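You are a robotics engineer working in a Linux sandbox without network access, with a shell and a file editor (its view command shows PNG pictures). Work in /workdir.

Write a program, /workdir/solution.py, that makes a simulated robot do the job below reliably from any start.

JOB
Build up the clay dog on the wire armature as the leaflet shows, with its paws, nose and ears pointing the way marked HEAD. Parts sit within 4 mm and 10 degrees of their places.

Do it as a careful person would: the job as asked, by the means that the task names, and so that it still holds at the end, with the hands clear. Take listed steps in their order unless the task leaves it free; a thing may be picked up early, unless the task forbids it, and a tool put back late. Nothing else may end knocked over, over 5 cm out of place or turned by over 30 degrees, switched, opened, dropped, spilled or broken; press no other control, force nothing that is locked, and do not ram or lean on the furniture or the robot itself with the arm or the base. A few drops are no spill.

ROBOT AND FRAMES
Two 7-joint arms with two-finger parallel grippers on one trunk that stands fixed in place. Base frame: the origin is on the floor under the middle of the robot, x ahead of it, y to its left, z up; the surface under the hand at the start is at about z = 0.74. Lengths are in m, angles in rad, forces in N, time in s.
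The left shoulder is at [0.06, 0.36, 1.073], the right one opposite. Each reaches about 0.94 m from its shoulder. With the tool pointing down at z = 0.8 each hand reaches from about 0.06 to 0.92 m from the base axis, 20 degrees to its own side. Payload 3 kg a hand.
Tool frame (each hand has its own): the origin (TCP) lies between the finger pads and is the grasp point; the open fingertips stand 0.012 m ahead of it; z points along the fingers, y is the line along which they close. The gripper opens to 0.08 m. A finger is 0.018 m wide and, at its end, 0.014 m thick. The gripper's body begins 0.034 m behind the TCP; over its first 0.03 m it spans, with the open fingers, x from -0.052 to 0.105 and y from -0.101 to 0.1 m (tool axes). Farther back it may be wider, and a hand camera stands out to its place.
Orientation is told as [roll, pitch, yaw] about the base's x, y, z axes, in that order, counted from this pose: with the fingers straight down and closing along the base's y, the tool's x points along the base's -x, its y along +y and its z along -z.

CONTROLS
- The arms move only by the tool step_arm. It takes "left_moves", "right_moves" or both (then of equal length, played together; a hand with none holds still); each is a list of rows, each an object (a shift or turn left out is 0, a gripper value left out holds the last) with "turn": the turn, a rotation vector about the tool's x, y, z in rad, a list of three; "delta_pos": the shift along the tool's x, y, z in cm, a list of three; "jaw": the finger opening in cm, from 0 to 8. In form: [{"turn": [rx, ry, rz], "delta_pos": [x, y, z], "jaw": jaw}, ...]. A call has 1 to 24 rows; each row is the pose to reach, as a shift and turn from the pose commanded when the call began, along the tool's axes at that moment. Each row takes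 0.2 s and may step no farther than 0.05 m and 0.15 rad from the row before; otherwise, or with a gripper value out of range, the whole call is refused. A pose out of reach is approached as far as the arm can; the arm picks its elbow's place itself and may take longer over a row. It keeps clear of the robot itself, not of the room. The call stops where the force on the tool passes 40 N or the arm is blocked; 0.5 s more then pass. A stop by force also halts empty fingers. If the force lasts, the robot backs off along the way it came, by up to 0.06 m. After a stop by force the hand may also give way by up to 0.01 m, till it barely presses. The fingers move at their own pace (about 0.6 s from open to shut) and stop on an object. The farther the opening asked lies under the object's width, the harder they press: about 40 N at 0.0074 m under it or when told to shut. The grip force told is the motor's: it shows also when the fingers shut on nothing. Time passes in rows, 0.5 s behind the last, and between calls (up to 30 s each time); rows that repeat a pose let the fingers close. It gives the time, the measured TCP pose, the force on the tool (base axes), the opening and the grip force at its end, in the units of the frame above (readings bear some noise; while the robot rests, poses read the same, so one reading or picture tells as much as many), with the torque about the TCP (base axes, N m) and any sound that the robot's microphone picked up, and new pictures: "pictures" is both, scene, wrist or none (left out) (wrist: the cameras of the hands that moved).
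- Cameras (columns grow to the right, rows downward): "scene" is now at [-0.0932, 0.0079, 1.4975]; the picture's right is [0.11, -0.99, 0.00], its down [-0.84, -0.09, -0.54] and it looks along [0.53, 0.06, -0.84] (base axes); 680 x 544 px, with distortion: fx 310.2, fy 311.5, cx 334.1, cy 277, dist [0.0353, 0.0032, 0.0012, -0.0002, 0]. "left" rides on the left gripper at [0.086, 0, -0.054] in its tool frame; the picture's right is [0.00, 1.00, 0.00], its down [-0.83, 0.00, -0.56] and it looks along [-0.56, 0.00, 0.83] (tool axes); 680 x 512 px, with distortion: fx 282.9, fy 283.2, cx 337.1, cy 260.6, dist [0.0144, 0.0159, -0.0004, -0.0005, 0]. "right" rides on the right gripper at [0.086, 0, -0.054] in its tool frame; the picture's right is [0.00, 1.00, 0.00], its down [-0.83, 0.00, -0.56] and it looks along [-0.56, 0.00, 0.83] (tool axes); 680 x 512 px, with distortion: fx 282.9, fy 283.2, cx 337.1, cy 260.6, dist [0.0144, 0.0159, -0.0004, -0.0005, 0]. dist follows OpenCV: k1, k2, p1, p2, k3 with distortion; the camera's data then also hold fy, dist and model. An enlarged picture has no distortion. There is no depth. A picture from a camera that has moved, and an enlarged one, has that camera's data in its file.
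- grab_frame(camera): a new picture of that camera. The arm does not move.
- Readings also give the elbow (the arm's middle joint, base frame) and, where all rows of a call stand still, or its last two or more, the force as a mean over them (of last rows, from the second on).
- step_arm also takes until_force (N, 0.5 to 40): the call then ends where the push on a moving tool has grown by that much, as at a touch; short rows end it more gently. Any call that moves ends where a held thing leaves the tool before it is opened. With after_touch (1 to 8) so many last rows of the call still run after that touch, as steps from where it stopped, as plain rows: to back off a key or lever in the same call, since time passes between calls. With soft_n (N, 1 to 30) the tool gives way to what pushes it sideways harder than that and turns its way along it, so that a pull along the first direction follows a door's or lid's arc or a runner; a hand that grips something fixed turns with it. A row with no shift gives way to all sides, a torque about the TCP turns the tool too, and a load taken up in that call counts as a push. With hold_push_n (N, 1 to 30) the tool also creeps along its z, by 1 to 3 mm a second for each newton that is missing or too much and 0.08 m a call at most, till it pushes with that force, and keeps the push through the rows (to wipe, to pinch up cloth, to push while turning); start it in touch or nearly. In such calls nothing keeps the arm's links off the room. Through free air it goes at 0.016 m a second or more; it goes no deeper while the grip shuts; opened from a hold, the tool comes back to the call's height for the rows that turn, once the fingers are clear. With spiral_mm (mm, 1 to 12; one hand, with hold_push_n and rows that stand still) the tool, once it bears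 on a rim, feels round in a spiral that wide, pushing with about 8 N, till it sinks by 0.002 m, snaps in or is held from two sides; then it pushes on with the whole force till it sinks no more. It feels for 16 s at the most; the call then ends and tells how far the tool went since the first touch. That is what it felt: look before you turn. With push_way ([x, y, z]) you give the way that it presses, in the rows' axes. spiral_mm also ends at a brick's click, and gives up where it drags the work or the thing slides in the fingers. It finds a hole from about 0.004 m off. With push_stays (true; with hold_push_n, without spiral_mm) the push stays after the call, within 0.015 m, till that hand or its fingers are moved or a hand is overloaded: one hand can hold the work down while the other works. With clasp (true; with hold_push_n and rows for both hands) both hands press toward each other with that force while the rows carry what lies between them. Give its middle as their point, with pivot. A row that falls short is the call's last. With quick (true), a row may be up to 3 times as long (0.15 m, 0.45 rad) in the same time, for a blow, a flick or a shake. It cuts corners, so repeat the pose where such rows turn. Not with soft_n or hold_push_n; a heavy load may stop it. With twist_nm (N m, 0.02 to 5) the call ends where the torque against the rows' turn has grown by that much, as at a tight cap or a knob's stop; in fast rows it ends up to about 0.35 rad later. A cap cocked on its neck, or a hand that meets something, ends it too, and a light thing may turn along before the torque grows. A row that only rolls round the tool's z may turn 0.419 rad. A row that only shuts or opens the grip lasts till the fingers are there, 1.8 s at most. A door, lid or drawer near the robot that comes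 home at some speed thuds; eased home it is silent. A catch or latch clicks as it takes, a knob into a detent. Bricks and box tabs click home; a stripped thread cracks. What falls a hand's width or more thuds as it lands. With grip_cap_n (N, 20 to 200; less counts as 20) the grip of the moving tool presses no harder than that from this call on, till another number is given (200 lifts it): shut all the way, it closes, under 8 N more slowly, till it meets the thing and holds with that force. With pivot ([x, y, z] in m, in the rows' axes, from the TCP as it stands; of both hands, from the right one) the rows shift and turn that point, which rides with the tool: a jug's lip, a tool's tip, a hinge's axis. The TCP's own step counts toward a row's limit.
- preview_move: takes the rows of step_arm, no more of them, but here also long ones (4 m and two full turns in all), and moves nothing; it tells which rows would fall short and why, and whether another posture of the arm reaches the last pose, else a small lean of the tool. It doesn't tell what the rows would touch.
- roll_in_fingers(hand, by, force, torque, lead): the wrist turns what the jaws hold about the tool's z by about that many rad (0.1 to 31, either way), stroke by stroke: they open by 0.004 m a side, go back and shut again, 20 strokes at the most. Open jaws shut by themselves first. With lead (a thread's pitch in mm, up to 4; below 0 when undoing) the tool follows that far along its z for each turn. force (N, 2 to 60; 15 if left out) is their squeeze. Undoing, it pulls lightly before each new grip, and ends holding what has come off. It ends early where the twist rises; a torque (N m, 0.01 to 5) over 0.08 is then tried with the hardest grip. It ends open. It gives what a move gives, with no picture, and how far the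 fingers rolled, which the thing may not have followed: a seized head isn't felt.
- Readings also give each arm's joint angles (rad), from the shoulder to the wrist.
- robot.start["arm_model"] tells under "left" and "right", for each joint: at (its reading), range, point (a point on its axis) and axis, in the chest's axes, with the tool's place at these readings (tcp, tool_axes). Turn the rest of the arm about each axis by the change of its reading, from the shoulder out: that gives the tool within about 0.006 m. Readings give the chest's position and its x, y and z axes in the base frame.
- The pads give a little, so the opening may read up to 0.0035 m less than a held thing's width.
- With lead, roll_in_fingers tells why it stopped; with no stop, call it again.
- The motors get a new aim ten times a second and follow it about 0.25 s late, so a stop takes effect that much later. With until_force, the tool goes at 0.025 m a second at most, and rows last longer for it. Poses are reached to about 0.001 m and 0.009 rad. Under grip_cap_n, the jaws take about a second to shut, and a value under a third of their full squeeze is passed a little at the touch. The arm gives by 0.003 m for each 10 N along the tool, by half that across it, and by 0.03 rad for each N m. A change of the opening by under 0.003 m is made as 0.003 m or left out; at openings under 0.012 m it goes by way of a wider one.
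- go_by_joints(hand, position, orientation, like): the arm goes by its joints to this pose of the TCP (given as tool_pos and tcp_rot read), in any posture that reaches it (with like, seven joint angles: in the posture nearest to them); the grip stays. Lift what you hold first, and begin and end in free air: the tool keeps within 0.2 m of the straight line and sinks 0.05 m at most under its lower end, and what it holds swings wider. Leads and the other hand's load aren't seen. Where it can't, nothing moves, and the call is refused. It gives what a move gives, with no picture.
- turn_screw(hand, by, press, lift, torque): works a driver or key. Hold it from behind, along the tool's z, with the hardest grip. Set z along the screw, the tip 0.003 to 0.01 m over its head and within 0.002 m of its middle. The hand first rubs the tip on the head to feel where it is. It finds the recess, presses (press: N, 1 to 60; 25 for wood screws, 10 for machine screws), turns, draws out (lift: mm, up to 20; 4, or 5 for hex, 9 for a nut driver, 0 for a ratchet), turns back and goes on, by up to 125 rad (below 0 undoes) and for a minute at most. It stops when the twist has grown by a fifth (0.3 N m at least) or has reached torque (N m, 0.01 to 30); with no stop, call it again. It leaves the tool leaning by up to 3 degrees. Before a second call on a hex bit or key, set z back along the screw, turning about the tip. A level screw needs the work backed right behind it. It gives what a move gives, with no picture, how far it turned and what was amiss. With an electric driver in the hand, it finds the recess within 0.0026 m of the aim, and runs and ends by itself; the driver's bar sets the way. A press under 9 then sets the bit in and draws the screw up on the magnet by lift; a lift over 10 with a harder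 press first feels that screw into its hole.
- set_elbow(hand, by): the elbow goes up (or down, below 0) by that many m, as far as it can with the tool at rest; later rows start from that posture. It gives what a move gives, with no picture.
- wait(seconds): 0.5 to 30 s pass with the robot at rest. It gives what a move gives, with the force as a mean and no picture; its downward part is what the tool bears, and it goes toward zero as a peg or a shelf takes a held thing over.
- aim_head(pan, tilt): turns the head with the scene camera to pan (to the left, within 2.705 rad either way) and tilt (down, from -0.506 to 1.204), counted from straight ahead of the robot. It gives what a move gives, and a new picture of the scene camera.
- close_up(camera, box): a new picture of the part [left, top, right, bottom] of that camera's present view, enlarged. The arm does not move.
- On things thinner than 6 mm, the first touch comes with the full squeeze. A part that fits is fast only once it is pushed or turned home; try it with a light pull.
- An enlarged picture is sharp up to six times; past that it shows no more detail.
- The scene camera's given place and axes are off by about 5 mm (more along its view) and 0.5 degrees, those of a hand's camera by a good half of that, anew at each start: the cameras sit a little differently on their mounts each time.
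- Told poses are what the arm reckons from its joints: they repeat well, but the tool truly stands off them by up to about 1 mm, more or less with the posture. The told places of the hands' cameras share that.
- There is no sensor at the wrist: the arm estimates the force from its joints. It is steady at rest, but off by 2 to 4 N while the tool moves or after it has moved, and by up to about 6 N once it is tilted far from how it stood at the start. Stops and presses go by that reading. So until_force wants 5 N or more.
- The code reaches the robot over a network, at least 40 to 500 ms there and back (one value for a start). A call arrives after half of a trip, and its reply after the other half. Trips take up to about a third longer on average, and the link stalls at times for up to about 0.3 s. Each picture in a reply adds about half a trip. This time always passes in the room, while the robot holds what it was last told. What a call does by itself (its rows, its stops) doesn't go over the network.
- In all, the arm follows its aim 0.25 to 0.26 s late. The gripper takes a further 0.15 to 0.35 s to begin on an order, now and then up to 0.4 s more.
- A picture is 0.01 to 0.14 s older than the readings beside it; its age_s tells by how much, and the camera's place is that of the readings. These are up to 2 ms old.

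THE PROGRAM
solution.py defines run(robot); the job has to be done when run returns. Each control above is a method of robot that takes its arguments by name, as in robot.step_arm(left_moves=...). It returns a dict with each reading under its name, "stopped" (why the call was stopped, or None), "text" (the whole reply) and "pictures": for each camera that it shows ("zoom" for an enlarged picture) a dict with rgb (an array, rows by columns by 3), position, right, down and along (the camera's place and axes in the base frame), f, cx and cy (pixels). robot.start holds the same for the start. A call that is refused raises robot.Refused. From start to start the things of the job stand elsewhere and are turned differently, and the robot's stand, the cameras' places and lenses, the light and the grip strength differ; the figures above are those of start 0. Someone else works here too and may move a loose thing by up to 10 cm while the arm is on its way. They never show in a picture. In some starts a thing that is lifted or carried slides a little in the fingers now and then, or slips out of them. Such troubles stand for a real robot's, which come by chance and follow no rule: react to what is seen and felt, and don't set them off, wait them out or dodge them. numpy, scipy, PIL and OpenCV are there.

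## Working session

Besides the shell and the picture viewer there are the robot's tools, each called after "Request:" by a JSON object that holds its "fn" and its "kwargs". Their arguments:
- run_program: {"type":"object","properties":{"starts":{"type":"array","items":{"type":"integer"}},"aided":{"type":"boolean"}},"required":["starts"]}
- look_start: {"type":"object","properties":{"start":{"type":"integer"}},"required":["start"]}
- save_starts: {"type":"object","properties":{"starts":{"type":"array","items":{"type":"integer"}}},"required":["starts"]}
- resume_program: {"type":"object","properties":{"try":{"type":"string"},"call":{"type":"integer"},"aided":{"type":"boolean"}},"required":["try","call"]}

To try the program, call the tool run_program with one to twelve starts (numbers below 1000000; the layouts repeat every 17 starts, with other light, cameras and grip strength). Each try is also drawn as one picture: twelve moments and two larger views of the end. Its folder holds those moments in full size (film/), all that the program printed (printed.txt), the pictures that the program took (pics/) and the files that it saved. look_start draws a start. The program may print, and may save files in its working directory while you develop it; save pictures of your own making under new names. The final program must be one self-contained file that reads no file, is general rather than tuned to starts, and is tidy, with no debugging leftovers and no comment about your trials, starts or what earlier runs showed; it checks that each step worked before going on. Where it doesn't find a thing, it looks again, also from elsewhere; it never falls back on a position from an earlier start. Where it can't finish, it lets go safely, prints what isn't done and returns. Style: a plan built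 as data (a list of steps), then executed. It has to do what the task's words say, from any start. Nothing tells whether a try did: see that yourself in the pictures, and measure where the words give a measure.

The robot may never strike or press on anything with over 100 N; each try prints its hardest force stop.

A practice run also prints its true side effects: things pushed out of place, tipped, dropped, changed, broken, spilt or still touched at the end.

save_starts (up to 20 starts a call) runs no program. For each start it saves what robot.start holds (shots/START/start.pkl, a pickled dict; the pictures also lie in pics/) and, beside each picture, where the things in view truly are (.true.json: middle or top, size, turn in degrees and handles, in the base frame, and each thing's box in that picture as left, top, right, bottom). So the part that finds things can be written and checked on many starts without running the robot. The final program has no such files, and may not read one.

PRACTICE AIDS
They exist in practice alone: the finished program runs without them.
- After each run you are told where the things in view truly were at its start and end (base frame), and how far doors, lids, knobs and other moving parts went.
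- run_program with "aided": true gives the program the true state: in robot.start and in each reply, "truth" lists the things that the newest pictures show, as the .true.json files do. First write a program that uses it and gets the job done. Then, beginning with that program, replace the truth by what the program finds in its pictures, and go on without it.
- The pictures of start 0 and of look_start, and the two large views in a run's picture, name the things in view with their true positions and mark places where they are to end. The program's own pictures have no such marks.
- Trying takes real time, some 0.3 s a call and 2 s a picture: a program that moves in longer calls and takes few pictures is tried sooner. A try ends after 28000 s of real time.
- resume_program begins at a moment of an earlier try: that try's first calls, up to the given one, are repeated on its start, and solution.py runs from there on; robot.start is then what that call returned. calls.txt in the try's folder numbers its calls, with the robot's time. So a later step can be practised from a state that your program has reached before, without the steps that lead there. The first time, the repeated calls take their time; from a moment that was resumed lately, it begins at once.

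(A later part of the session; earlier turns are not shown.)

```bash
cd /workdir; cat src/p_build.py
```

```text
# -------------------------------------------------------------------------------------------- work

def failure(move, reason):
    """Notes that the grip of a move has failed. Gives the trouble to raise."""
    move.start.shape.faults.append(Fault(move.start.frame[2, :3], move.grip[:3, :3], move.cost))
    return Trouble(reason)


class Builder:
    """Carries out the steps of the plan."""

    ATTEMPTS = 16
    SEARCH = np.c_[np.vstack([[0, 0], 0.002 * circle(6)]), np.zeros(7)]

    def __init__(self, robot):
        self.body = Body(robot)
        self.shapes = {name: Shape(name) for name in MODELS}
        self.scene = None
        self.offsets = {hand: np.zeros(3) for hand in SIDE}
        self.shunned = []

    # Looking.

    def overview(self, **options):
        rows = [[np.array([x, y, MAT_TOP]) for y in (-0.4, -0.14, 0.14, 0.4)] for x in (0.34, 0.64, 0.88)]
        return self.body.look(rows[0] + rows[1], 0.24, 4, **options) + self.body.look(rows[2], 0.24, 1, **options)

    def map_table(self):
        for elevations in ((42, 55, 75), (48, 65, 85)):
            pictures = self.overview(elevations=elevations)
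            for camera in self.body.cameras.values():
                camera.learn_colour([picture for picture in pictures if picture.camera is camera] or pictures)
            armature = find_armature(pictures)
            if armature is not None:
                break
        else:
            raise Unfinished("the armature was not found")
        self.scene = Scene(pictures, armature, self.shapes)
        near = {hand: self.near_views(hand) for hand in SIDE}
        self.scene.armature = fit_armature(pictures + sum(near.values(), []), armature, (0.004, 0.002, 0.002))[0]
        for hand, views in near.items():
            self.offsets[hand] = sum(picture.shift for picture in views) / (len(views) + 1) * np.array([1, 1, 0])
        self.scene.survey(pictures, AREA[0] + 0.03, AREA[1] - 0.03)

    def near_views(self, hand):
        """Pictures of the armature from close by, which also show by how much this arm errs there."""
        body, relief = self.body, self.scene.relief()
        place = Place(None, raised(self.scene.armature, 0.06), relief)
        axes = facing(np.arange(6) * np.pi / 3 + np.pi / 6)
        views = pose(axes, axes @ (-0.24 * CAMERA_AXES[:, 2] - CAMERA_AT))
        pictures = []
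        for view, joints, cost in zip(views, *place.postures(body.arms[hand], views)):
            blocked = place.lift(relief.widened(0.015), BODY_SKIN, view[:3, :3], view[None, :3, 3], np.zeros(1))
            if cost < 2 and not blocked:
                with suppress(Trouble):
                    body.come_down(hand, joints, place.frame @ view, 0)
                    body.wait()
                    pictures.append(body.picture(hand, place.frame[:3, 3], 0.11))
        return pictures

    def look_around(self, spot, reach, views=5):
        pictures = self.body.look([spot], reach + 0.025, views, self.scene.relief())
        self.scene.survey(pictures, spot[:2] - reach, spot[:2] + reach, spot if reach < 0.1 else None)
        return pictures

    def find(self, name):
        """The loose parts of that name, seen from close by. If one is not where it was, the search widens."""
        known = partial(self.scene.called, name)
        expected = sum(len(step.seats) for step in PLAN if step.part == name)
        expected -= sum(part.shape.name == name for part in self.scene.built)
        for search in range(4):
            spots, found = [part.centre for part in known()], []
            for spot in spots:
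                pictures = self.look_around(spot, 0.06)
                for part in known():
                    if np.abs(part.centre - spot)[:2].max() < 0.06:
                        views = best_views(pictures, part.skin)
                        found.append(levelled(best_fit(part.shape, views, spun(part.shape, part.frame)), views))
                        self.scene.loose[self.scene.loose.index(part)] = found[-1]
            found = [part for part in known() if part in found]
            if len(found) >= expected or found and search >= 2:
                return found
            if search == 0 and spots:
                for spot in spots:
                    self.look_around(spot, 0.15, 6)
            if search < 3 and (search or len(known()) < expected):
                pictures = self.overview(elevations=np.array([42, 55, 75]) + 4 * search)
                self.scene.survey(pictures, AREA[0] + 0.03, AREA[1] - 0.03)
                for lump in lumps(self.scene.strays)[-3:]:
                    if len(lump) > 30 and len(known()) < expected:
                        self.look_around(lump.mean(0), 0.06, 6)
        raise Unfinished(f"the {name} was not found")

    def measure(self, move, grip):
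        """Shows the held part to the other hand's camera from three sides. Gives the true grip."""
        body, hand, other, shape = self.body, move.hand, OTHER[move.hand], move.start.shape
        x, y = self.scene.armature[:2, 3]
        spot = np.array([np.clip(x + 0.03, 0.5, 0.64), 0.5 * y + SIDE[hand] * 0.29, SHOW_HEIGHT])
        shown = body.arms[hand].best(pose(facing(0), [spot]))[0][0]
        axes = facing(SIDE[hand] * np.pi / 2, np.radians(60))
        stand = pose(axes, [spot - 0.02 * UP - axes @ (0.235 * CAMERA_AXES[:, 2] + CAMERA_AT)])
        postures = [np.r_[shown[:6], roll] for roll in (-2.9, -0.8, 1.3)]
        postures = postures if body.joints(hand)[6] < -0.8 else postures[::-1]
        body.travel(hand, postures[0])
        body.swing(other, body.arms[other].best(stand)[0][0])
        pictures = []
        for posture in postures:
            if pictures:
                body.swing(hand, posture)
            pictures.append(self.held_picture(move, grip, other))
        part = fit_held(shape, pictures, grip, spun(shape, inverse(grip)))
        note("measure", shape.name, six(inverse(grip), part.frame), round(part.match, 2))
        if part.match < 0.35:
            raise Trouble(f"the {shape.name} is not seen in the fingers")
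        return inverse(part.frame)

    def glance(self, move):
        """The grip as the holding hand's own camera shows it: as meant if in doubt, None if plainly amiss."""
        picture = self.held_picture(move, move.grip, move.hand)
        part = fit_held(move.start.shape, [picture], move.grip, [inverse(move.grip)])
        note("glance", part.shape.name, six(inverse(move.grip), part.frame), round(part.match, 2))
        return inverse(part.frame) if part.match > 0.6 else move.grip if part.match > 0.25 else None

    def held_picture(self, move, grip, camera):
        """A picture of the held part, taken with the camera of either hand."""
        body, hand, shape = self.body, move.hand, move.start.shape
        body.wait()
        if not body.holds(hand):
            raise Trouble(f"the {shape.name} slipped")
        tool = body.tool(hand)
        picture = body.picture(camera, apply(tool @ inverse(grip), shape.centre), shape.radius + 0.015, camera == hand)
        picture.holder, picture.screen = tool, (tool, body.opening(hand))
        return picture

    def inspect(self, step, frame):
        """Where a part is that has been let go at this pose on the armature; None if it is not there."""
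        scene, shape = self.scene, self.shapes[step.part]
        centre = apply(frame, shape.centre)
        pictures = self.body.look([centre], shape.radius + 0.02, 6, scene.relief(), elevations=(24, 33, 42, 55, 75))
        for picture in pictures:
            scene.mark_blind(picture, centre)
        turned = frame @ pose(turn_z(np.radians([0, -15, 15, -35, 35])))
        part = best_fit(shape, pictures, turned, reaches=(0.003, 0.002, 0.0015, 0.001, 0.001),
                        spread=(0.005, 0.005, 0.2, 0.0015, 0.0015, 0.0015), on_clay=True)
        note("inspect", shape.name, six(frame, part.frame), round(part.match, 2))
        return part if part.match > 0.3 and np.mean([is_there(part, picture) for picture in pictures]) > 0.4 else None

    # Choosing.

    def seats(self, step):
        """The seats of a step that are still empty. Those on another part's pegs follow that part."""
        base = self.scene.armature
        if step.on:
            carrier = next(part for part in self.scene.built if part.shape.name == step.on)
            meant = np.array(next(other for other in PLAN if other.part == step.on).seats[0]) / 1000
            base = carrier.frame @ pose(position=-meant)
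        angle = np.clip(self.scene.askew(base), -0.05, 0.05)
        axes = turn_z(angle) @ self.scene.armature[:3, :3]
        return [pose(axes, spot) for spot in apply(base, np.array(step.seats) / 1000)
                if not any(part.shape.name == step.part and np.linalg.norm(part.frame[:3, 3] - spot) < 0.01
                           for part in self.scene.built)]

    def moves(self, step, parts, detours):
        """Yields the next move as each way of finding one gives it, or None, from the safest to the riskiest.

        Of a pair, one that does not stand upright goes first, while both seats are still free. The more
        detours by way of the table have been made, the more leeway is given."""
        scene, arms, shape = self.scene, self.body.arms, self.shapes[step.part]
        starts = [Place(shape, part.frame, scene.relief(part), self.shunned) for part in parts]
        starts = [start for start in starts if not start.covered()]
        lying = [start for start in starts if start.frame[2, 2] < 0.7]
        relief, entry = scene.relief(), step.peg_top / 1000 - step.seats[0][2] / 1000

        def seats(drop, angles=(0,)):
            return [Place(shape, seat @ pose(turn_z(angle)), relief, self.shunned, min(drop, entry / 3), entry)
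                    for angle in np.radians(angles) for seat in self.seats(step)]
        leeways = LEEWAYS[min(sum(not detour.low and detour.shape is shape for detour in detours) // 3, 2):]
        for group in filter(None, [lying, starts]):
            yield cheapest_move(arms, group, seats(LEEWAYS[0][1]), SURE)
            for start in group if len(detours) < 9 else ():
                yield find_easing(arms, scene, start, len(detours))
            for limit, drop, depth in leeways:
                if limit > RISKIEST:
                    yield from map(self.aside, scene.neighbours(group, 0.04))
                goals = seats(drop)
                yield cheapest_move(arms, group, goals, limit + 2 * bool(detours))
                for start in group:
                    yield find_staging(arms, start, goals, scene.free_spots(start), limit, depth, detours)
                for goal in seats(drop, [40, -40, 80, -80, 120, -120, 160, -160] * step.spins):
                    yield cheapest_move(arms, group, [goal], limit)
        for start in lying:
            yield find_tipping(arms, start, scene.free_spots(start), LEEWAYS[-1][0], detours)
        for other in scene.neighbours(parts, 0.07):
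            yield self.aside(other, 16)

    def choose(self, step, parts, detours):
        for move in filter(None, self.moves(step, parts, detours)):
            return move
        raise Trouble(f"no grip was found on the {step.part}")

    def aside(self, part, limit=None):
        """A move that takes a loose part to a free spot: with a sure grip, or low, or else within a cost limit."""
        start = Place(part.shape, part.frame, self.scene.relief(part), self.shunned)
        if start.covered():
            return None
        staging = partial(find_staging, self.body.arms, start, [], self.scene.free_spots(start))
        return staging(SURE) or find_shift(self.body.arms, self.scene, start) or limit and staging(limit)

    def hemmed_in(self, step):
        """The loose parts of a step that will be hard to take once the dog stands in the way."""
        scene, arms, shape = self.scene, self.body.arms, self.shapes[step.part]
        dog = scene.ground.plus(apply(scene.armature, dog_skin(self.shapes, PLAN[:PLAN.index(step) + 1])))
        parts = []
        for part in scene.called(step.part):
            away = Anywhere(shape, part.frame[:3, :3], 0.005)
            now = find_move(arms, Place(shape, part.frame, scene.ground), away, 14)
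            if now and not find_move(arms, Place(shape, part.frame, dog), away, now.cost + 5):
                parts.append(part)
        return parts

    # Handling.

    def aim(self, hand, tool):
        return pose(position=-self.offsets[hand]) @ tool

    @contextmanager
    def trying(self, tool):
        """Remembers a tool pose as one to avoid if trouble arises with it, and so the spot under it."""
        try:
            yield tool
        except Trouble:
            self.shunned.append(tool)
            self.scene.troubled.append(tool[:3, 3])
            raise

    def grasp(self, move):
        body, hand, shape = self.body, move.hand, move.start.shape
        part = Part(shape, move.start.frame)
        with self.trying(self.aim(hand, part.frame @ move.grip)) as tool:
            body.come_down(hand, move.joints, tool, 0.1, jaw=move.opening)
            picture = body.picture(hand, part.centre, shape.radius + 0.02, fingers=True)
            self.scene.mark_blind(picture)
            if not is_there(part, picture):
                raise Trouble(f"the {shape.name} is no longer where it was")
            body.reach(hand, raised(tool, 0.015), until_force=8)
            body.reach(hand, tool, step=0.004, until_force=8)
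        body.set_jaw(hand, 0)
        note("grasp", round(1e3 * move.width, 1), round(1e3 * body.opening(hand), 1), six(tool, body.tool(hand)))

    def arrival(self, move, grip):
        """The goal, grip, posture, opening and drop with which to deliver a part that is held like that.

        If the hand has no room for the true grip, it arrives as planned: at a seat only if the two are alike."""
        body, hand, planned = self.body, move.hand, move.grip
        options = [(move.goal.adapted(planned @ inverse(grip)), grip, body.opening(hand) + 0.001, grip)]
        if alike(planned, grip):
            options.append((move.goal, planned, move.width, grip))
        elif not move.goal.entry and not swung(planned, grip):
            options.append((move.goal, planned, move.width, planned))
        for goal, judged, width, used in options:
            cost, opening, drop = goal.judge(judged[:3, :3], judged[None, :3, 3], np.array([width]),
                                             goal.drop + 0.003)[:, 0]
            joints, strain = goal.postures(body.arms[hand], judged[None])
            if cost + strain[0] < np.inf:
                note(" arrival", judged is grip, used is grip)
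                return goal, used, joints[0], opening, drop
        raise failure(move, f"the {move.start.shape.name} sits badly in the fingers")

    def lower(self, move, grip):
        """Lowers the held part to its goal, feeling for the wire or peg if there is one."""
        body, hand, entry = self.body, move.hand, move.goal.entry
        goal, grip, joints, opening, drop = self.arrival(move, grip)
        hover = max(entry, drop) + 0.004 if entry else 0.016
        with self.trying(self.aim(hand, goal.frame @ grip)) as tool:
            if goal.low:
                body.reach(hand, *self.aim(hand, goal.way @ grip), step=0.015)
            else:
                body.come_down(hand, joints, tool, hover + 0.016)
            for shift in self.SEARCH:
                line = pose(position=shift) @ tool
                body.reach(hand, raised(line, hover), step=0.01)
                note(" hover", six(raised(line, hover), body.tool(hand)))
                body.slide(hand, raised(line, max(entry - 0.009, drop - 0.001)), step=0.002, until_force=7)
                height = body.tool(hand)[2, 3] - tool[2, 3]
                note(" peck", round(1e3 * (entry - height), 1), body.reading[hand + "_wrist_force"])
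                if not body.holds(hand):
                    raise Trouble(f"the {goal.shape.name} slipped")
                if not entry or height < entry - 0.004:
                    break
                body.reach(hand, raised(body.tool(hand), 0.004), step=0.01)
            else:
                return False
            for slack in (0.001, 0.01, 0.01, 0.01) if entry else (0.005,):
                if body.tool(hand)[2, 3] > tool[2, 3] + drop + slack:
                    body.slide(hand, raised(line, drop - 0.001), step=0.005, until_force=10 if entry else 7)
                    note(" down", round(1e3 * drop), six(raised(line, drop - 0.001), body.tool(hand)))
        self.let_go(hand, opening)
        return True

    def let_go(self, hand, opening):
        self.body.set_jaw(hand, opening)
        self.body.slide(hand, raised(self.body.tool(hand), 0.03), step=0.01)
        self.body.rise(hand)

    def put_back(self, move):
        """Sets a part that is still in the fingers down where it was taken."""
        body, hand = self.body, move.hand
        if body.holds(hand):
            tool = self.aim(hand, move.start.frame @ move.grip)
            with suppress(Trouble):
                if move.goal.low:
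                    body.reach(hand, self.aim(hand, move.goal.way[0] @ move.grip), step=0.015)
                else:
                    body.come_down(hand, move.joints, tool, 0.06)
                body.slide(hand, tool, step=0.004, until_force=6)
        self.let_go(hand, move.opening + 0.004)

    def secure(self, move, grip):
        """Gives the grip to go on with, unless it is better to set the part back and take it anew."""
        if move.start.choosy and (grip is None or loosened(move, grip) and not move.goal.low):
            raise failure(move, f"the {move.start.shape.name} has shifted in the fingers")
        return move.grip if grip is None else grip

    def carry(self, move):
        """Takes a part that is in the fingers to its goal; if that fails, back to where it was."""
        body, hand = self.body, move.hand
        try:
            body.slide(hand, raised(body.tool(hand), 0.03), step=0.015)
            grip = self.secure(move, self.glance(move))
            if not move.goal.low:
                body.rise(hand)
                grip = self.secure(move, self.glance(move))
            for _ in range(3):
                if move.goal.entry:
                    grip = self.secure(move, self.measure(move, grip))
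                if self.lower(move, grip):
                    return
            raise Trouble(f"the {move.start.shape.name} does not go on")
        except (Trouble, body.robot.Refused):
            self.put_back(move)
            raise

    def straighten(self, step, part):
        """Turns a part on its wire or peg until it points the right way. Gives where it is then."""
        scene = self.scene
        for _ in range(7):
            error = scene.askew(part.frame)
            if abs(error) < np.radians(4):
                break
            start, goal = (Place(part.shape, part.frame @ pose(turn_z(angle)), scene.relief(), self.shunned)
                           for angle in (0, np.clip(-error, -1, 1)))
            move = find_move(self.body.arms, start, goal, 20)
            if move is None:
                break
            with suppress(Trouble):
                self.grasp(move)
                self.body.slide(move.hand, self.aim(move.hand, goal.frame @ move.grip), until_force=10)
            self.let_go(move.hand, move.opening)
            part = self.inspect(step, goal.frame) or part
        return part

    def perform(self, step, move):
        """Makes a move, and notes where the part is afterwards."""
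        scene, shape, frame = self.scene, move.goal.shape, move.goal.frame
        note("move", shape.name, "seat" if move.goal.entry else "stage", move)
        self.grasp(move)
        if not (-0.0025 if move.start.choosy else -0.005) < self.body.opening(move.hand) - move.width < 0.004:
            self.let_go(move.hand, move.opening)
            raise failure(move, f"the fingers missed the {shape.name}")
        try:
            self.carry(move)
        except Trouble:
            if not (move.goal.entry and self.inspect(step, frame)):
                raise
        scene.loose = [part for part in scene.loose if part.frame is not move.start.frame]
        if not move.goal.entry:
            scene.loose.append(Part(shape, frame))
            return
        part = self.inspect(step, frame)
        if part is None:
            raise Trouble(f"the {shape.name} is not seen on its seat")
        part = self.straighten(step, part)
        if scene.crooked(part) and self.take_off(step, part):
            raise Trouble(f"the {shape.name} could not be turned straight")
        scene.built.append(part)

    def take_off(self, step, part):
        """Lifts a part off its wire or peg again and sets it down on the table. Tells whether it is off."""
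        move = self.aside(part, 16)
        if move:
            with suppress(Trouble):
                self.perform(step, move)
        return bool(move) and not self.inspect(step, part.frame)

    def prepare(self, step):
        """Moves the parts of a step out of any nook that the growing dog would close."""
        for _ in range(5) if self.hemmed_in(step) else ():
            self.find(step.part)
            move = next(filter(None, (self.aside(part, 16) for part in self.hemmed_in(step))), None)
            if move is None:
                return
            with suppress(Trouble):
                self.perform(step, move)

    def build(self, step):
        """Fills the seats of a step. Whichever part was last reached for is looked for anew before going on."""
        detours, handled = [], step.part
        for _ in range(self.ATTEMPTS * len(step.seats)):
            try:
                note("ATTEMPT", self, step)
                if handled != step.part:
                    self.find(handled)
                move = self.choose(step, self.find(step.part), detours)
                handled = move.start.shape.name
                self.perform(step, move)
                detour = Detour(move.goal.frame[2, :3], move.goal.shape, move.goal.low)
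                detours = [] if move.goal.entry else detours + [detour]
            except Trouble as trouble:
                print(f"Trying again, as {trouble}.")
            if not self.seats(step):
                return
        raise Unfinished(f"the {step.part} could not be put on")

    def withdraw(self):
        for hand in SIDE:
            with suppress(Trouble):
                self.body.rise(hand)
        for hand in SIDE:
            with suppress(Trouble):
                self.body.park(hand)


def run(robot):
    builder, steps = Builder(robot), list(PLAN)
    try:
        builder.withdraw()
        builder.map_table()
        for step in steps:
            builder.prepare(step)
        while steps:
            builder.build(steps[0])
            steps.pop(0)
        crooked = [part.shape.name for part in builder.scene.built if builder.scene.crooked(part)]
        print(f"All parts are on, but not turned straight: {', '.join(crooked)}." if crooked else "The dog is built.")
    except (Unfinished, robot.Refused) as reason:
        print(f"Stopped, as {reason}. Not done: {', '.join(step.part for step in steps)}.")
    builder.withdraw()
```

```bash
cd /workdir; cat src/e_fit.py; cat dev/q10.py; head -60 dev/q10a.txt
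```

```text
# ------------------------------------------------------------------------------------ finding parts

def in_sight(picture, points, pixels):
    visible = picture.shows(pixels, 6) & ~picture.nearest(picture.blind, pixels)
    return visible & ~hidden(points, picture.eye, *picture.screen) if picture.screen else visible


def is_there(part, picture):
    """Whether nearly all that should be in sight of a part looks like clay."""
    points = apply(part.frame, part.shape.skin - 0.002 * part.shape.normals)
    pixels = picture.project(points)[0]
    clay = picture.nearest(picture.clay, pixels[in_sight(picture, points, pixels)])
    return (clay < 0).sum() < 0.15 * len(clay) + 20


def outline_edges(shape, picture, frame, reach, on_clay):
    """The outline points for which an edge is found, the planes of sight through those edges, and
    the counts of points in sight and of points where there is plainly no clay.

    An edge is where the clay's colour ends or, with on_clay, any step in colour."""
    points, pixels, normals = shape.outline(picture, frame)
    visible = in_sight(picture, points, pixels)
    if not visible.any():
        return np.zeros((0, 3)), np.zeros((0, 3)), 0, 0
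    points, pixels, normals = points[visible], pixels[visible], normals[visible]
    scale = picture.focal / picture.project(points)[1].mean()
    steps = np.arange(-int(reach * scale) - 6, int(reach * scale) + 7)
    spots, along = pixels[:, None] + steps[:, None] * normals[:, None], normals[:, None, ::-1] * [1.2, -1.2]
    colours = sum(picture.sample(picture.rgb, spots + side * along) / 3 for side in (-1, 0, 1))
    slopes = ndimage.gaussian_filter1d(colours, 1.4, axis=1, order=1)[:, 4:-4]
    clay = picture.sample(picture.clay, spots)
    drops = slopes @ [-1, 0, 1.2 * picture.camera.redness] * (clay[:, 8:] < 0.3 * clay[:, :-8])
    if on_clay:
        drops = np.maximum(drops, 0.4 * np.linalg.norm(slopes, axis=2))
    column, strength = peaks(drops * (clay[:, :-8] > 2) * np.exp(-(steps[4:-4] / steps[-1]) ** 2))
    edges = pixels + (column + steps[4])[:, None] * normals
    planes = picture.sight_planes(edges, normals) @ picture.frame[:3, :3].T
    empty = picture.nearest(picture.clay, pixels - 0.0012 * scale * normals) < 0
    return points[strength > 1.5], planes[strength > 1.5], len(points), empty.sum()


def fit_part(shape, pictures, frame, reaches=(0.005, 0.003, 0.002, 0.001, 0.001),
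             spread=(0.3, 0.3, 0.3, 0.01, 0.01, 0.01), on_clay=False):
    """Fits a part's outline to the pictures. The frame is given in the pictures' holder.

    The state holds the part's turn and shift, a shift of all pictures and one of each picture."""
    spread = np.r_[spread, [0.0007] * 3, [0.0004] * 3 * len(pictures)]
    state, centred = np.zeros(len(spread)), frame @ pose(position=shape.centre)
    back = pose(position=-shape.centre)
    for reach in reaches:
        hessian, gradient, agreeing, count = np.diag(spread ** -2.0), state / spread ** 2, 0, 0
        for index, picture in enumerate(pictures):
            own = slice(9 + 3 * index, 12 + 3 * index)
            holder = pose(position=-state[6:9] - state[own]) @ picture.holder
            middle = holder @ centred @ pose(turn(state[:3]), state[3:6])
            points, planes, seen, empty = outline_edges(shape, picture, middle @ back, reach, on_clay)
            errors, local = ((points - picture.eye) * planes).sum(1), planes @ middle[:3, :3]
            rates = np.zeros((len(errors), len(state)))
            rates[:, :9] = np.c_[np.cross(apply(inverse(middle), points), local), local, -planes]
            rates[:, own] = -planes
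            weighted = rates.T / (1 + (3 * errors / reach) ** 2) / 0.0005 ** 2
            hessian, gradient = hessian + weighted @ rates, gradient + weighted @ errors
            agreeing, count = agreeing + np.exp(-(errors / 0.0006) ** 2).sum() - empty, count + seen
        state -= np.linalg.solve(hessian, gradient)
    return Part(shape, centred @ pose(turn(state[:3]), state[3:6]) @ back, agreeing / max(count, 20))


def best_fit(shape, pictures, frames, **options):
    return max((fit_part(shape, pictures, frame, **options) for frame in frames), key=lambda part: part.match)


def spun(shape, frame):
    """A pose turned to all sides about the part's own axis, for some parts look much alike from two sides."""
    about = pose(position=shape.centre)
    return frame @ about @ pose(turn_z(np.arange(8) * np.pi / 4)) @ inverse(about)


def levelled(part, pictures):
    """A part that seems to lean a little is taken to stand level, unless the pictures speak against it."""
    if part.frame[2, 2] < 0.97:
        return part
    axes = righting(part.frame[:3, 2]) @ part.frame[:3, :3]
    level = fit_part(part.shape, pictures, pose(axes, part.centre - axes @ part.shape.centre),
                     spread=(0.002, 0.002, 0.3, 0.01, 0.01, 0.01))
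    return level if level.match > part.match - 0.1 else part


def fit_held(shape, pictures, grip, frames):
    """Fits a held part in the tool's frame, beginning with these poses. It may have swung between the pads."""
    fits = [fit_part(shape, pictures, frame) for frame in frames]
    if max(fit.match for fit in fits) < 0.7:
        pivots = pose(turn(np.outer([0, -0.3, 0.3, -0.7, 0.7], [0, 1, 0]))) @ inverse(grip)
        fits += [fit_part(shape, pictures, frame, reaches=(0.012, 0.012, 0.008, 0.005, 0.003, 0.002, 0.001))
                 for frame in pivots]
    return max(fits, key=lambda fit: fit.match - 0.06 * np.linalg.norm(turn_vector((grip @ fit.frame)[:3, :3])))


def rough_fits(shape, pictures, seed, ground):
    """Tries a part in all orientations at a spot. Gives the best few poses, each with its misfit."""
    rotations = (turn_z(np.arange(14) * np.pi / 7)[:, None] @ righting(sphere(56))).reshape(-1, 3, 3)
    centres = np.tile(seed, (len(rotations), 1))
    centres[:, 2] = ground.at(seed) - (shape.farthest(-rotations[:, 2]) * rotations[:, 2]).sum(1)
    ways = np.vstack([circle(12) @ righting(unit(picture.eye - seed))[:2] for picture in pictures])
    for softness, keep in [(0.01, 784), (0.006, 150), (0.004, 60), (0.002, 40), (0.0015, 25), (0.0025, 25)]:
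        arms = shape.farthest(ways @ rotations) @ np.swapaxes(rotations, 1, 2)
        errors = []
        for picture, points in zip(pictures, np.split(centres[:, None] + arms, len(pictures), 1)):
            pixels, depth = picture.project(points)
            errors.append(picture.nearest(picture.gap, pixels) * depth / picture.focal)
        errors = np.hstack(errors)
        misfit = (np.minimum(np.abs(errors), 2 * softness) + np.clip(errors, 0, 4 * softness)).mean(1)
        kept = np.argsort(misfit)[:keep]
        rates = np.dstack([np.cross(arms[kept], ways), np.tile(ways, (len(kept), 1, 1))])
        weighted = np.swapaxes(rates, 1, 2) / (1 + (errors[kept, None] / softness) ** 2)
        damping = np.diag([3e-4] * 3 + [1] * 3)
        change = -np.linalg.solve(weighted @ rates + damping, weighted @ errors[kept, :, None])[..., 0]
        rotations, centres = turn(change[:, :3]) @ rotations[kept], centres[kept] + change[:, 3:]
    fits = []
    for rotation, centre, value in zip(rotations, centres, misfit[kept]):
        if all(np.sum(rotation * frame[:3, :3]) < 2.8 for _, _, frame in fits):
            fits.append((value, shape, pose(rotation, centre - rotation @ shape.centre)))
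    return fits[:5]


def best_views(pictures, points, count=7):
    """The pictures that show the points best, from directions far apart."""
    middle, chosen = points.mean(0), []
    options = [(picture, unit(picture.eye - middle)) for picture in pictures
               if picture.shows(picture.project(points)[0]).mean() > 0.97
               and picture.nearest(picture.blind, picture.project(points)[0]).mean() < 0.3]
    while options and len(chosen) < count:
        merits = [picture.focal / picture.project(middle)[1]
                  * min([np.linalg.norm(way - other) for _, other in chosen] + [0.7]) for picture, way in options]
        chosen.append(options.pop(int(np.argmax(merits))))
    return [picture for picture, _ in chosen]


def recognise(lump, pictures, shapes, ground):
    """The part that best explains a lump of cubes, or a piece of it; None if no part does."""
    volume, views, best = len(lump) * 0.003 ** 3, best_views(pictures, lump), None
    shapes = [shape for shape in shapes if shape.volume < 1.1 * volume]
    if len(views) < 2 or not shapes:
        return None
    pieces = [lump[np.linalg.norm(lump - spot, axis=1) < 0.03].mean(0) for spot in lump[thinned(lump, 0.03)]]
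    for seeds in ([lump.mean(0)], np.array(pieces)[thinned(np.array(pieces) * [1, 1, 0], 0.015)]):
        fits = [fit for seed in seeds for shape in shapes for fit in rough_fits(shape, views, seed, ground)]
        fits.sort(key=lambda fit: fit[0])
        for rank, (misfit, shape, frame) in enumerate(fits):
            if rank < 5 or misfit < 1.4 * fits[0][0] and all(shape is not fit[1] for fit in fits[:rank]):
                part = fit_part(shape, views, frame)
                if best is None or part.match > best.match:
                    best = part
        if best.match > 0.55:
            break
    return best if best.match > 0.4 else None


def lumps(cubes):
    """Groups of cubes that touch, the largest last."""
    if not len(cubes):
        return []
    index = tuple(np.round((cubes - cubes.min(0)) / 0.003).astype(int).T)
    filled = np.zeros(np.max(index, 1) + 1, bool)
    filled[index] = True
    labels = ndimage.label(filled)[0][index]
    return sorted((cubes[labels == label] for label in np.unique(labels)), key=len)


def apart_from(part, cubes):
    """The cubes that are neither in a part nor close beside, over or under it."""
    return cubes[cKDTree(part.skin[:, :2]).query(cubes[:, :2], distance_upper_bound=0.005)[0] > 0.005]
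from rp import *
import sys,dog
dog.levelled=lambda part,views:part
def M(v): return pose(turn(np.radians(v[:3])),np.array(v[3:])/1e3)
for d in sorted(glob.glob('/workdir/runs/02[78]_start*'))[int(sys.argv[1])::2]:
    try: R=Run(d)
    except AssertionError: continue
    log=open(d+'/log.txt').read().split('\n'); cur=None; jobs=[]; att=None
    for l in log:
        if ' ATTEMPT ' in l: att=int(l.split()[0]); cur=None
        elif ' move ' in l and att:
            m=re.search(r'move (.*?) (seat|stage) (\S+) (.)',l); cur=dict(att=att,name=m[1],kind=m[2],cost=m[3],hand={'l':'left','r':'right'}[m[4]],g=None,m=None,alarm=False); jobs.append(cur); att=None
        elif cur and ' glance ' in l:
            m=re.search(r'(\[.*\]) (\S+)',l); cur['g']=(eval(m[1]),float(m[2])); cur['call']=int(l.split()[0])
        elif cur and ' measure ' in l and cur['m'] is None and cur['g']:
            m=re.search(r'(\[.*\]) (\S+)',l); G=M(cur['g'][0]) if cur['g'][1]>.6 else np.eye(4); cur['m']=six(np.eye(4),G@M(eval(m[1])))
        elif cur and 'PRINT' in l: cur['alarm']=l.split('as the')[-1][-28:]
    for j in jobs:
        if not j['g'] or (np.linalg.norm(j['g'][0][3:])<2.8 and np.linalg.norm(j['g'][0][:3])<8): continue
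        try:
            B=R.at(j['att']); parts=B.find(j['name']); call,hand=j['call'],j['hand']
            g=max(i for i in range(call) if R.L[i][0]=='step_arm' and 'grip_cap_n' in R.L[i][1]); row=R.L[g-1][1][hand+'_moves'][-1]
            T=R.tool(g-2,hand)@pose(turn(row['turn']),np.array(row['delta_pos'])/100)
            part=min(parts,key=lambda p:np.linalg.norm(p.centre-T[:3,3])); grip=inverse(part.frame)@pose(position=B.offsets[hand])@T
            p=R.pic(call); tool=R.tool(call-1,hand); p.holder=tool; p.screen=(tool,R.L[call-1][2][hand+'_grip_width'])
        except Exception as e: continue
        fit=fit_held(part.shape,[p],grip,[inverse(grip)]); f=fit_part(part.shape,[p],inverse(grip),spread=(.03,.03,.03,.001,.001,.001))
        print(d[-3:],call,j['name'],j['kind'],j['cost'],'\n   free ',six(inverse(grip),fit.frame),'%.2f'%fit.match,'  tight',six(inverse(grip),f.frame),'%.2f'%f.match,'  meas',j['m'],j['alarm'] or '',flush=True)
238 371 hind paw seat 5.0 
   free  [-1.7, 0.8, 1.0, -0.3, -1.5, 3.6] 0.74   tight [-0.6, -0.2, -0.2, 0.1, -1.1, 0.2] 0.72   meas [-0.4, -0.8, 0.4, 0.5, -0.5, -0.0] 
238 485 hind paw seat 5.5 
   free  [-0.9, 0.2, 3.7, -0.8, 0.4, -2.7] 0.86   tight [0.1, 0.6, 1.0, -0.7, 0.2, -0.1] 0.87   meas [0.0, -0.5, -0.4, 0.1, 0.6, 0.1] 
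238 986 ribcage stage 7.0 
   free  [-13.3, 6.6, -7.6, -4.9, -9.3, -1.9] 0.90   tight [-10.5, 5.8, -7.4, -3.8, -7.2, -1.2] 0.56   meas None  has shifted in the fingers.
238 1334 ribcage seat 2.7 
   free  [-5.8, -3.1, -2.0, 2.4, -3.5, 0.6] 0.80   tight [-2.4, 0.4, -1.3, -0.3, -1.3, -0.4] 0.66   meas [0.8, 0.9, 0.8, -1.1, 0.6, -0.7] 
240 479 hind paw seat 4.8 
   free  [-27.3, -7.8, -8.4, 4.8, -20.4, 9.6] 0.63   tight [-0.6, 1.0, -1.5, -0.6, -0.3, 0.1] 0.57   meas None  has shifted in the fingers.
240 1513 back strip stage 21.9 
   free  [-11.3, 1.7, -0.5, 0.9, -1.1, -0.0] 0.96   tight [-0.9, 0.6, -0.1, 0.4, 0.1, 0.7] 0.93   meas None 
240 1874 ear seat 1.9 
   free  [-36.0, 34.6, -7.2, -7.9, -4.7, 1.6] 0.31   tight [-1.9, -0.9, -0.2, -0.0, -0.3, 0.5] 0.54   meas [1.0, -0.6, -0.2, 0.0, -0.2, -1.9] 
243 592 hind paw seat 8.5 
   free  [-0.1, 1.1, 2.1, -0.6, 1.4, -4.5] 0.80   tight [0.9, 0.8, 0.4, -0.4, 0.8, -0.3] 0.80   meas None  has shifted in the fingers.
243 1528 back strip seat 1.3 
   free  [-9.6, 1.2, -0.1, -1.2, -0.7, 1.5] 0.94   tight [-1.8, 0.6, -0.4, -0.4, -0.3, 0.4] 0.90   meas [-7.3, 0.4, -0.3, -0.3, -1.1, -0.3] 
246 437 hind paw stage 7.2 
   free  [4.3, -4.4, -7.9, -0.4, 0.2, 1.6] 0.85   tight [3.0, -3.7, -2.7, 0.2, 0.5, 1.0] 0.82   meas [3.5, -3.7, -9.7, -0.6, 0.6, 1.1] 
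246 932 hind paw stage 11.7 
   free  [2.3, -2.4, -6.1, 0.6, 0.6, 5.0] 0.63   tight [0.7, -0.7, 0.2, 0.2, -0.3, 0.3] 0.51   meas None 
246 981 hind paw stage 20.0 
   free  [-1.7, 6.5, 0.9, -5.4, -1.8, -1.5] 0.95   tight [-0.3, 6.3, 0.1, -4.3, -0.7, -1.0] 0.94   meas None 
246 1031 hind paw seat 5.3 
   free  [0.5, 0.8, -3.8, -0.2, -0.2, -4.3] 0.79   tight [-0.8, 1.0, -0.6, -0.3, -0.1, -0.2] 0.79   meas [-0.1, 0.5, 0.2, -0.6, 0.2, -1.3] 
246 1182 upper foreleg seat 3.4 
   free  [-2.5, -2.6, -0.3, 1.2, -2.7, -6.7] 0.97   tight [-1.3, -3.0, -0.7, 1.1, 0.3, -1.1] 0.35   meas None  has shifted in the fingers.
246 1466 thigh seat 5.4 
   free  [-0.1, 4.4, 0.0, -4.2, 0.3, 0.1] 0.94   tight [-0.0, 4.1, -0.0, -3.3, 0.2, 0.2] 0.94   meas [-1.3, 5.7, 1.2, -4.2, -0.5, -0.8] 
246 1600 breast seat 3.9 
   free  [-1.3, -0.3, 3.5, 1.8, -0.5, -3.1] 0.59   tight [-0.1, -0.6, 2.9, 1.3, 0.1, -1.8] 0.55   meas [0.8, 0.6, 2.7, 0.9, 0.2, -4.4] 
246 2165 head stage 12.0 
   free  [-3.2, 1.7, -1.1, -1.4, -0.3, 2.8] 0.83   tight [-0.6, 0.9, -0.6, -0.9, -0.1, 1.5] 0.82   meas None 
249 214 front paw seat 4.6 
   free  [-1.1, -0.7, 2.1, 1.1, 0.7, -4.3] 0.77   tight [0.2, -0.7, 0.1, 0.7, 0.5, -0.1] 0.76   meas [-0.6, -1.0, 2.3, 1.3, -0.3, -0.9] 
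255 515 hind paw seat 5.5 
   free  [-0.2, 0.1, 1.9, -1.4, 2.2, -1.8] 0.86   tight [0.4, 0.1, 0.6, -0.9, 1.3, 0.0] 0.86   meas [0.2, -0.8, -1.2, 0.4, 2.2, -0.5] 
255 992 breast seat 2.7 
   free  [3.8, 3.5, -1.8, -1.9, 2.5, 0.2] 0.57   tight [2.4, 1.3, -1.2, -0.7, 1.4, 0.2] 0.53   meas [0.3, 0.2, -0.3, 0.1, -0.1, -1.0] 
255 1061 ribcage stage 6.9 
   free  [8.8, -2.7, 3.6, 0.6, -0.2, -1.2] 0.95   tight [7.7, -2.8, 3.2, 0.9, 1.3, -0.4] 0.93   meas None  has shifted in the fingers.
255 1404 neck seat 5.8 
   free  [2.4, -1.1, -0.4, -1.0, 4.9, -0.3] 0.96   tight [1.8, -1.1, 0.2, -0.4, 2.8, -0.3] 0.96   meas [2.3, -1.1, -1.7, 0.1, 4.9, -0.7] 
257 382 front paw seat 3.6 
   free  [1.0, -0.3, -4.2, 1.9, -0.8, -4.5] 0.91   tight [-0.2, -0.5, -0.7, 1.3, -0.2, -0.2] 0.86   meas [-0.1, -0.8, -2.7, 1.3, -1.2, -0.7] 
257 533 hind paw seat 6.2 
   free  [-1.3, -0.2, 4.7, -0.7, 1.3, -5.0] 0.85   tight [0.4, 0.1, 0.9, -0.5, 0.7, -0.1] 0.86   meas None  has shifted in the fingers.
257 1362 back strip stage 18.7 
   free  [-10.6, 2.5, 1.5, -0.0, -1.2, -0.7] 0.95   tight [-2.4, 2.4, 1.3, -0.4, -0.3, 0.1] 0.86   meas None 
262 222 front paw seat 4.9 
   free  [0.5, 0.1, -2.8, 1.9, -0.6, -2.5] 0.91   tight [-0.2, -0.1, -0.4, 1.2, -0.3, -0.0] 0.90   meas [-0.0, -0.5, -2.0, 0.3, 0.3, -0.1] 
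262 482 hind paw seat 5.1 
   free  [0.4, 0.6, -2.4, -1.0, -0.8, -2.8] 0.76   tight [-0.2, 0.6, -0.4, -0.6, -0.3, -0.1] 0.81   meas [0.1, -0.2, 0.7, -0.0, -0.3, -0.1] 
262 738 breast stage 4.3 
   free  [-0.4, -2.6, 0.1, 3.6, -0.5, 0.8] 0.66   tight [-0.3, -1.5, 0.1, 2.2, -0.3, 0.3] 0.62   meas None 
262 789 upper foreleg stage 10.9 
   free  [0.7, -3.2, -7.3, 2.3, -0.2, 0.8] 0.98   tight [1.6, -3.1, -0.6, 1.4, 1.2, 0.6] 0.97   meas None 
262 838 upper foreleg stage 6.1 
   free  [7.9, 2.6, -7.0, -1.1, 6.4, 4.6] 0.82   tight [1.0, -2.3, -0.7, 1.5, 0.6, 0.7] 0.78   meas None  has shifted in the fingers.
```

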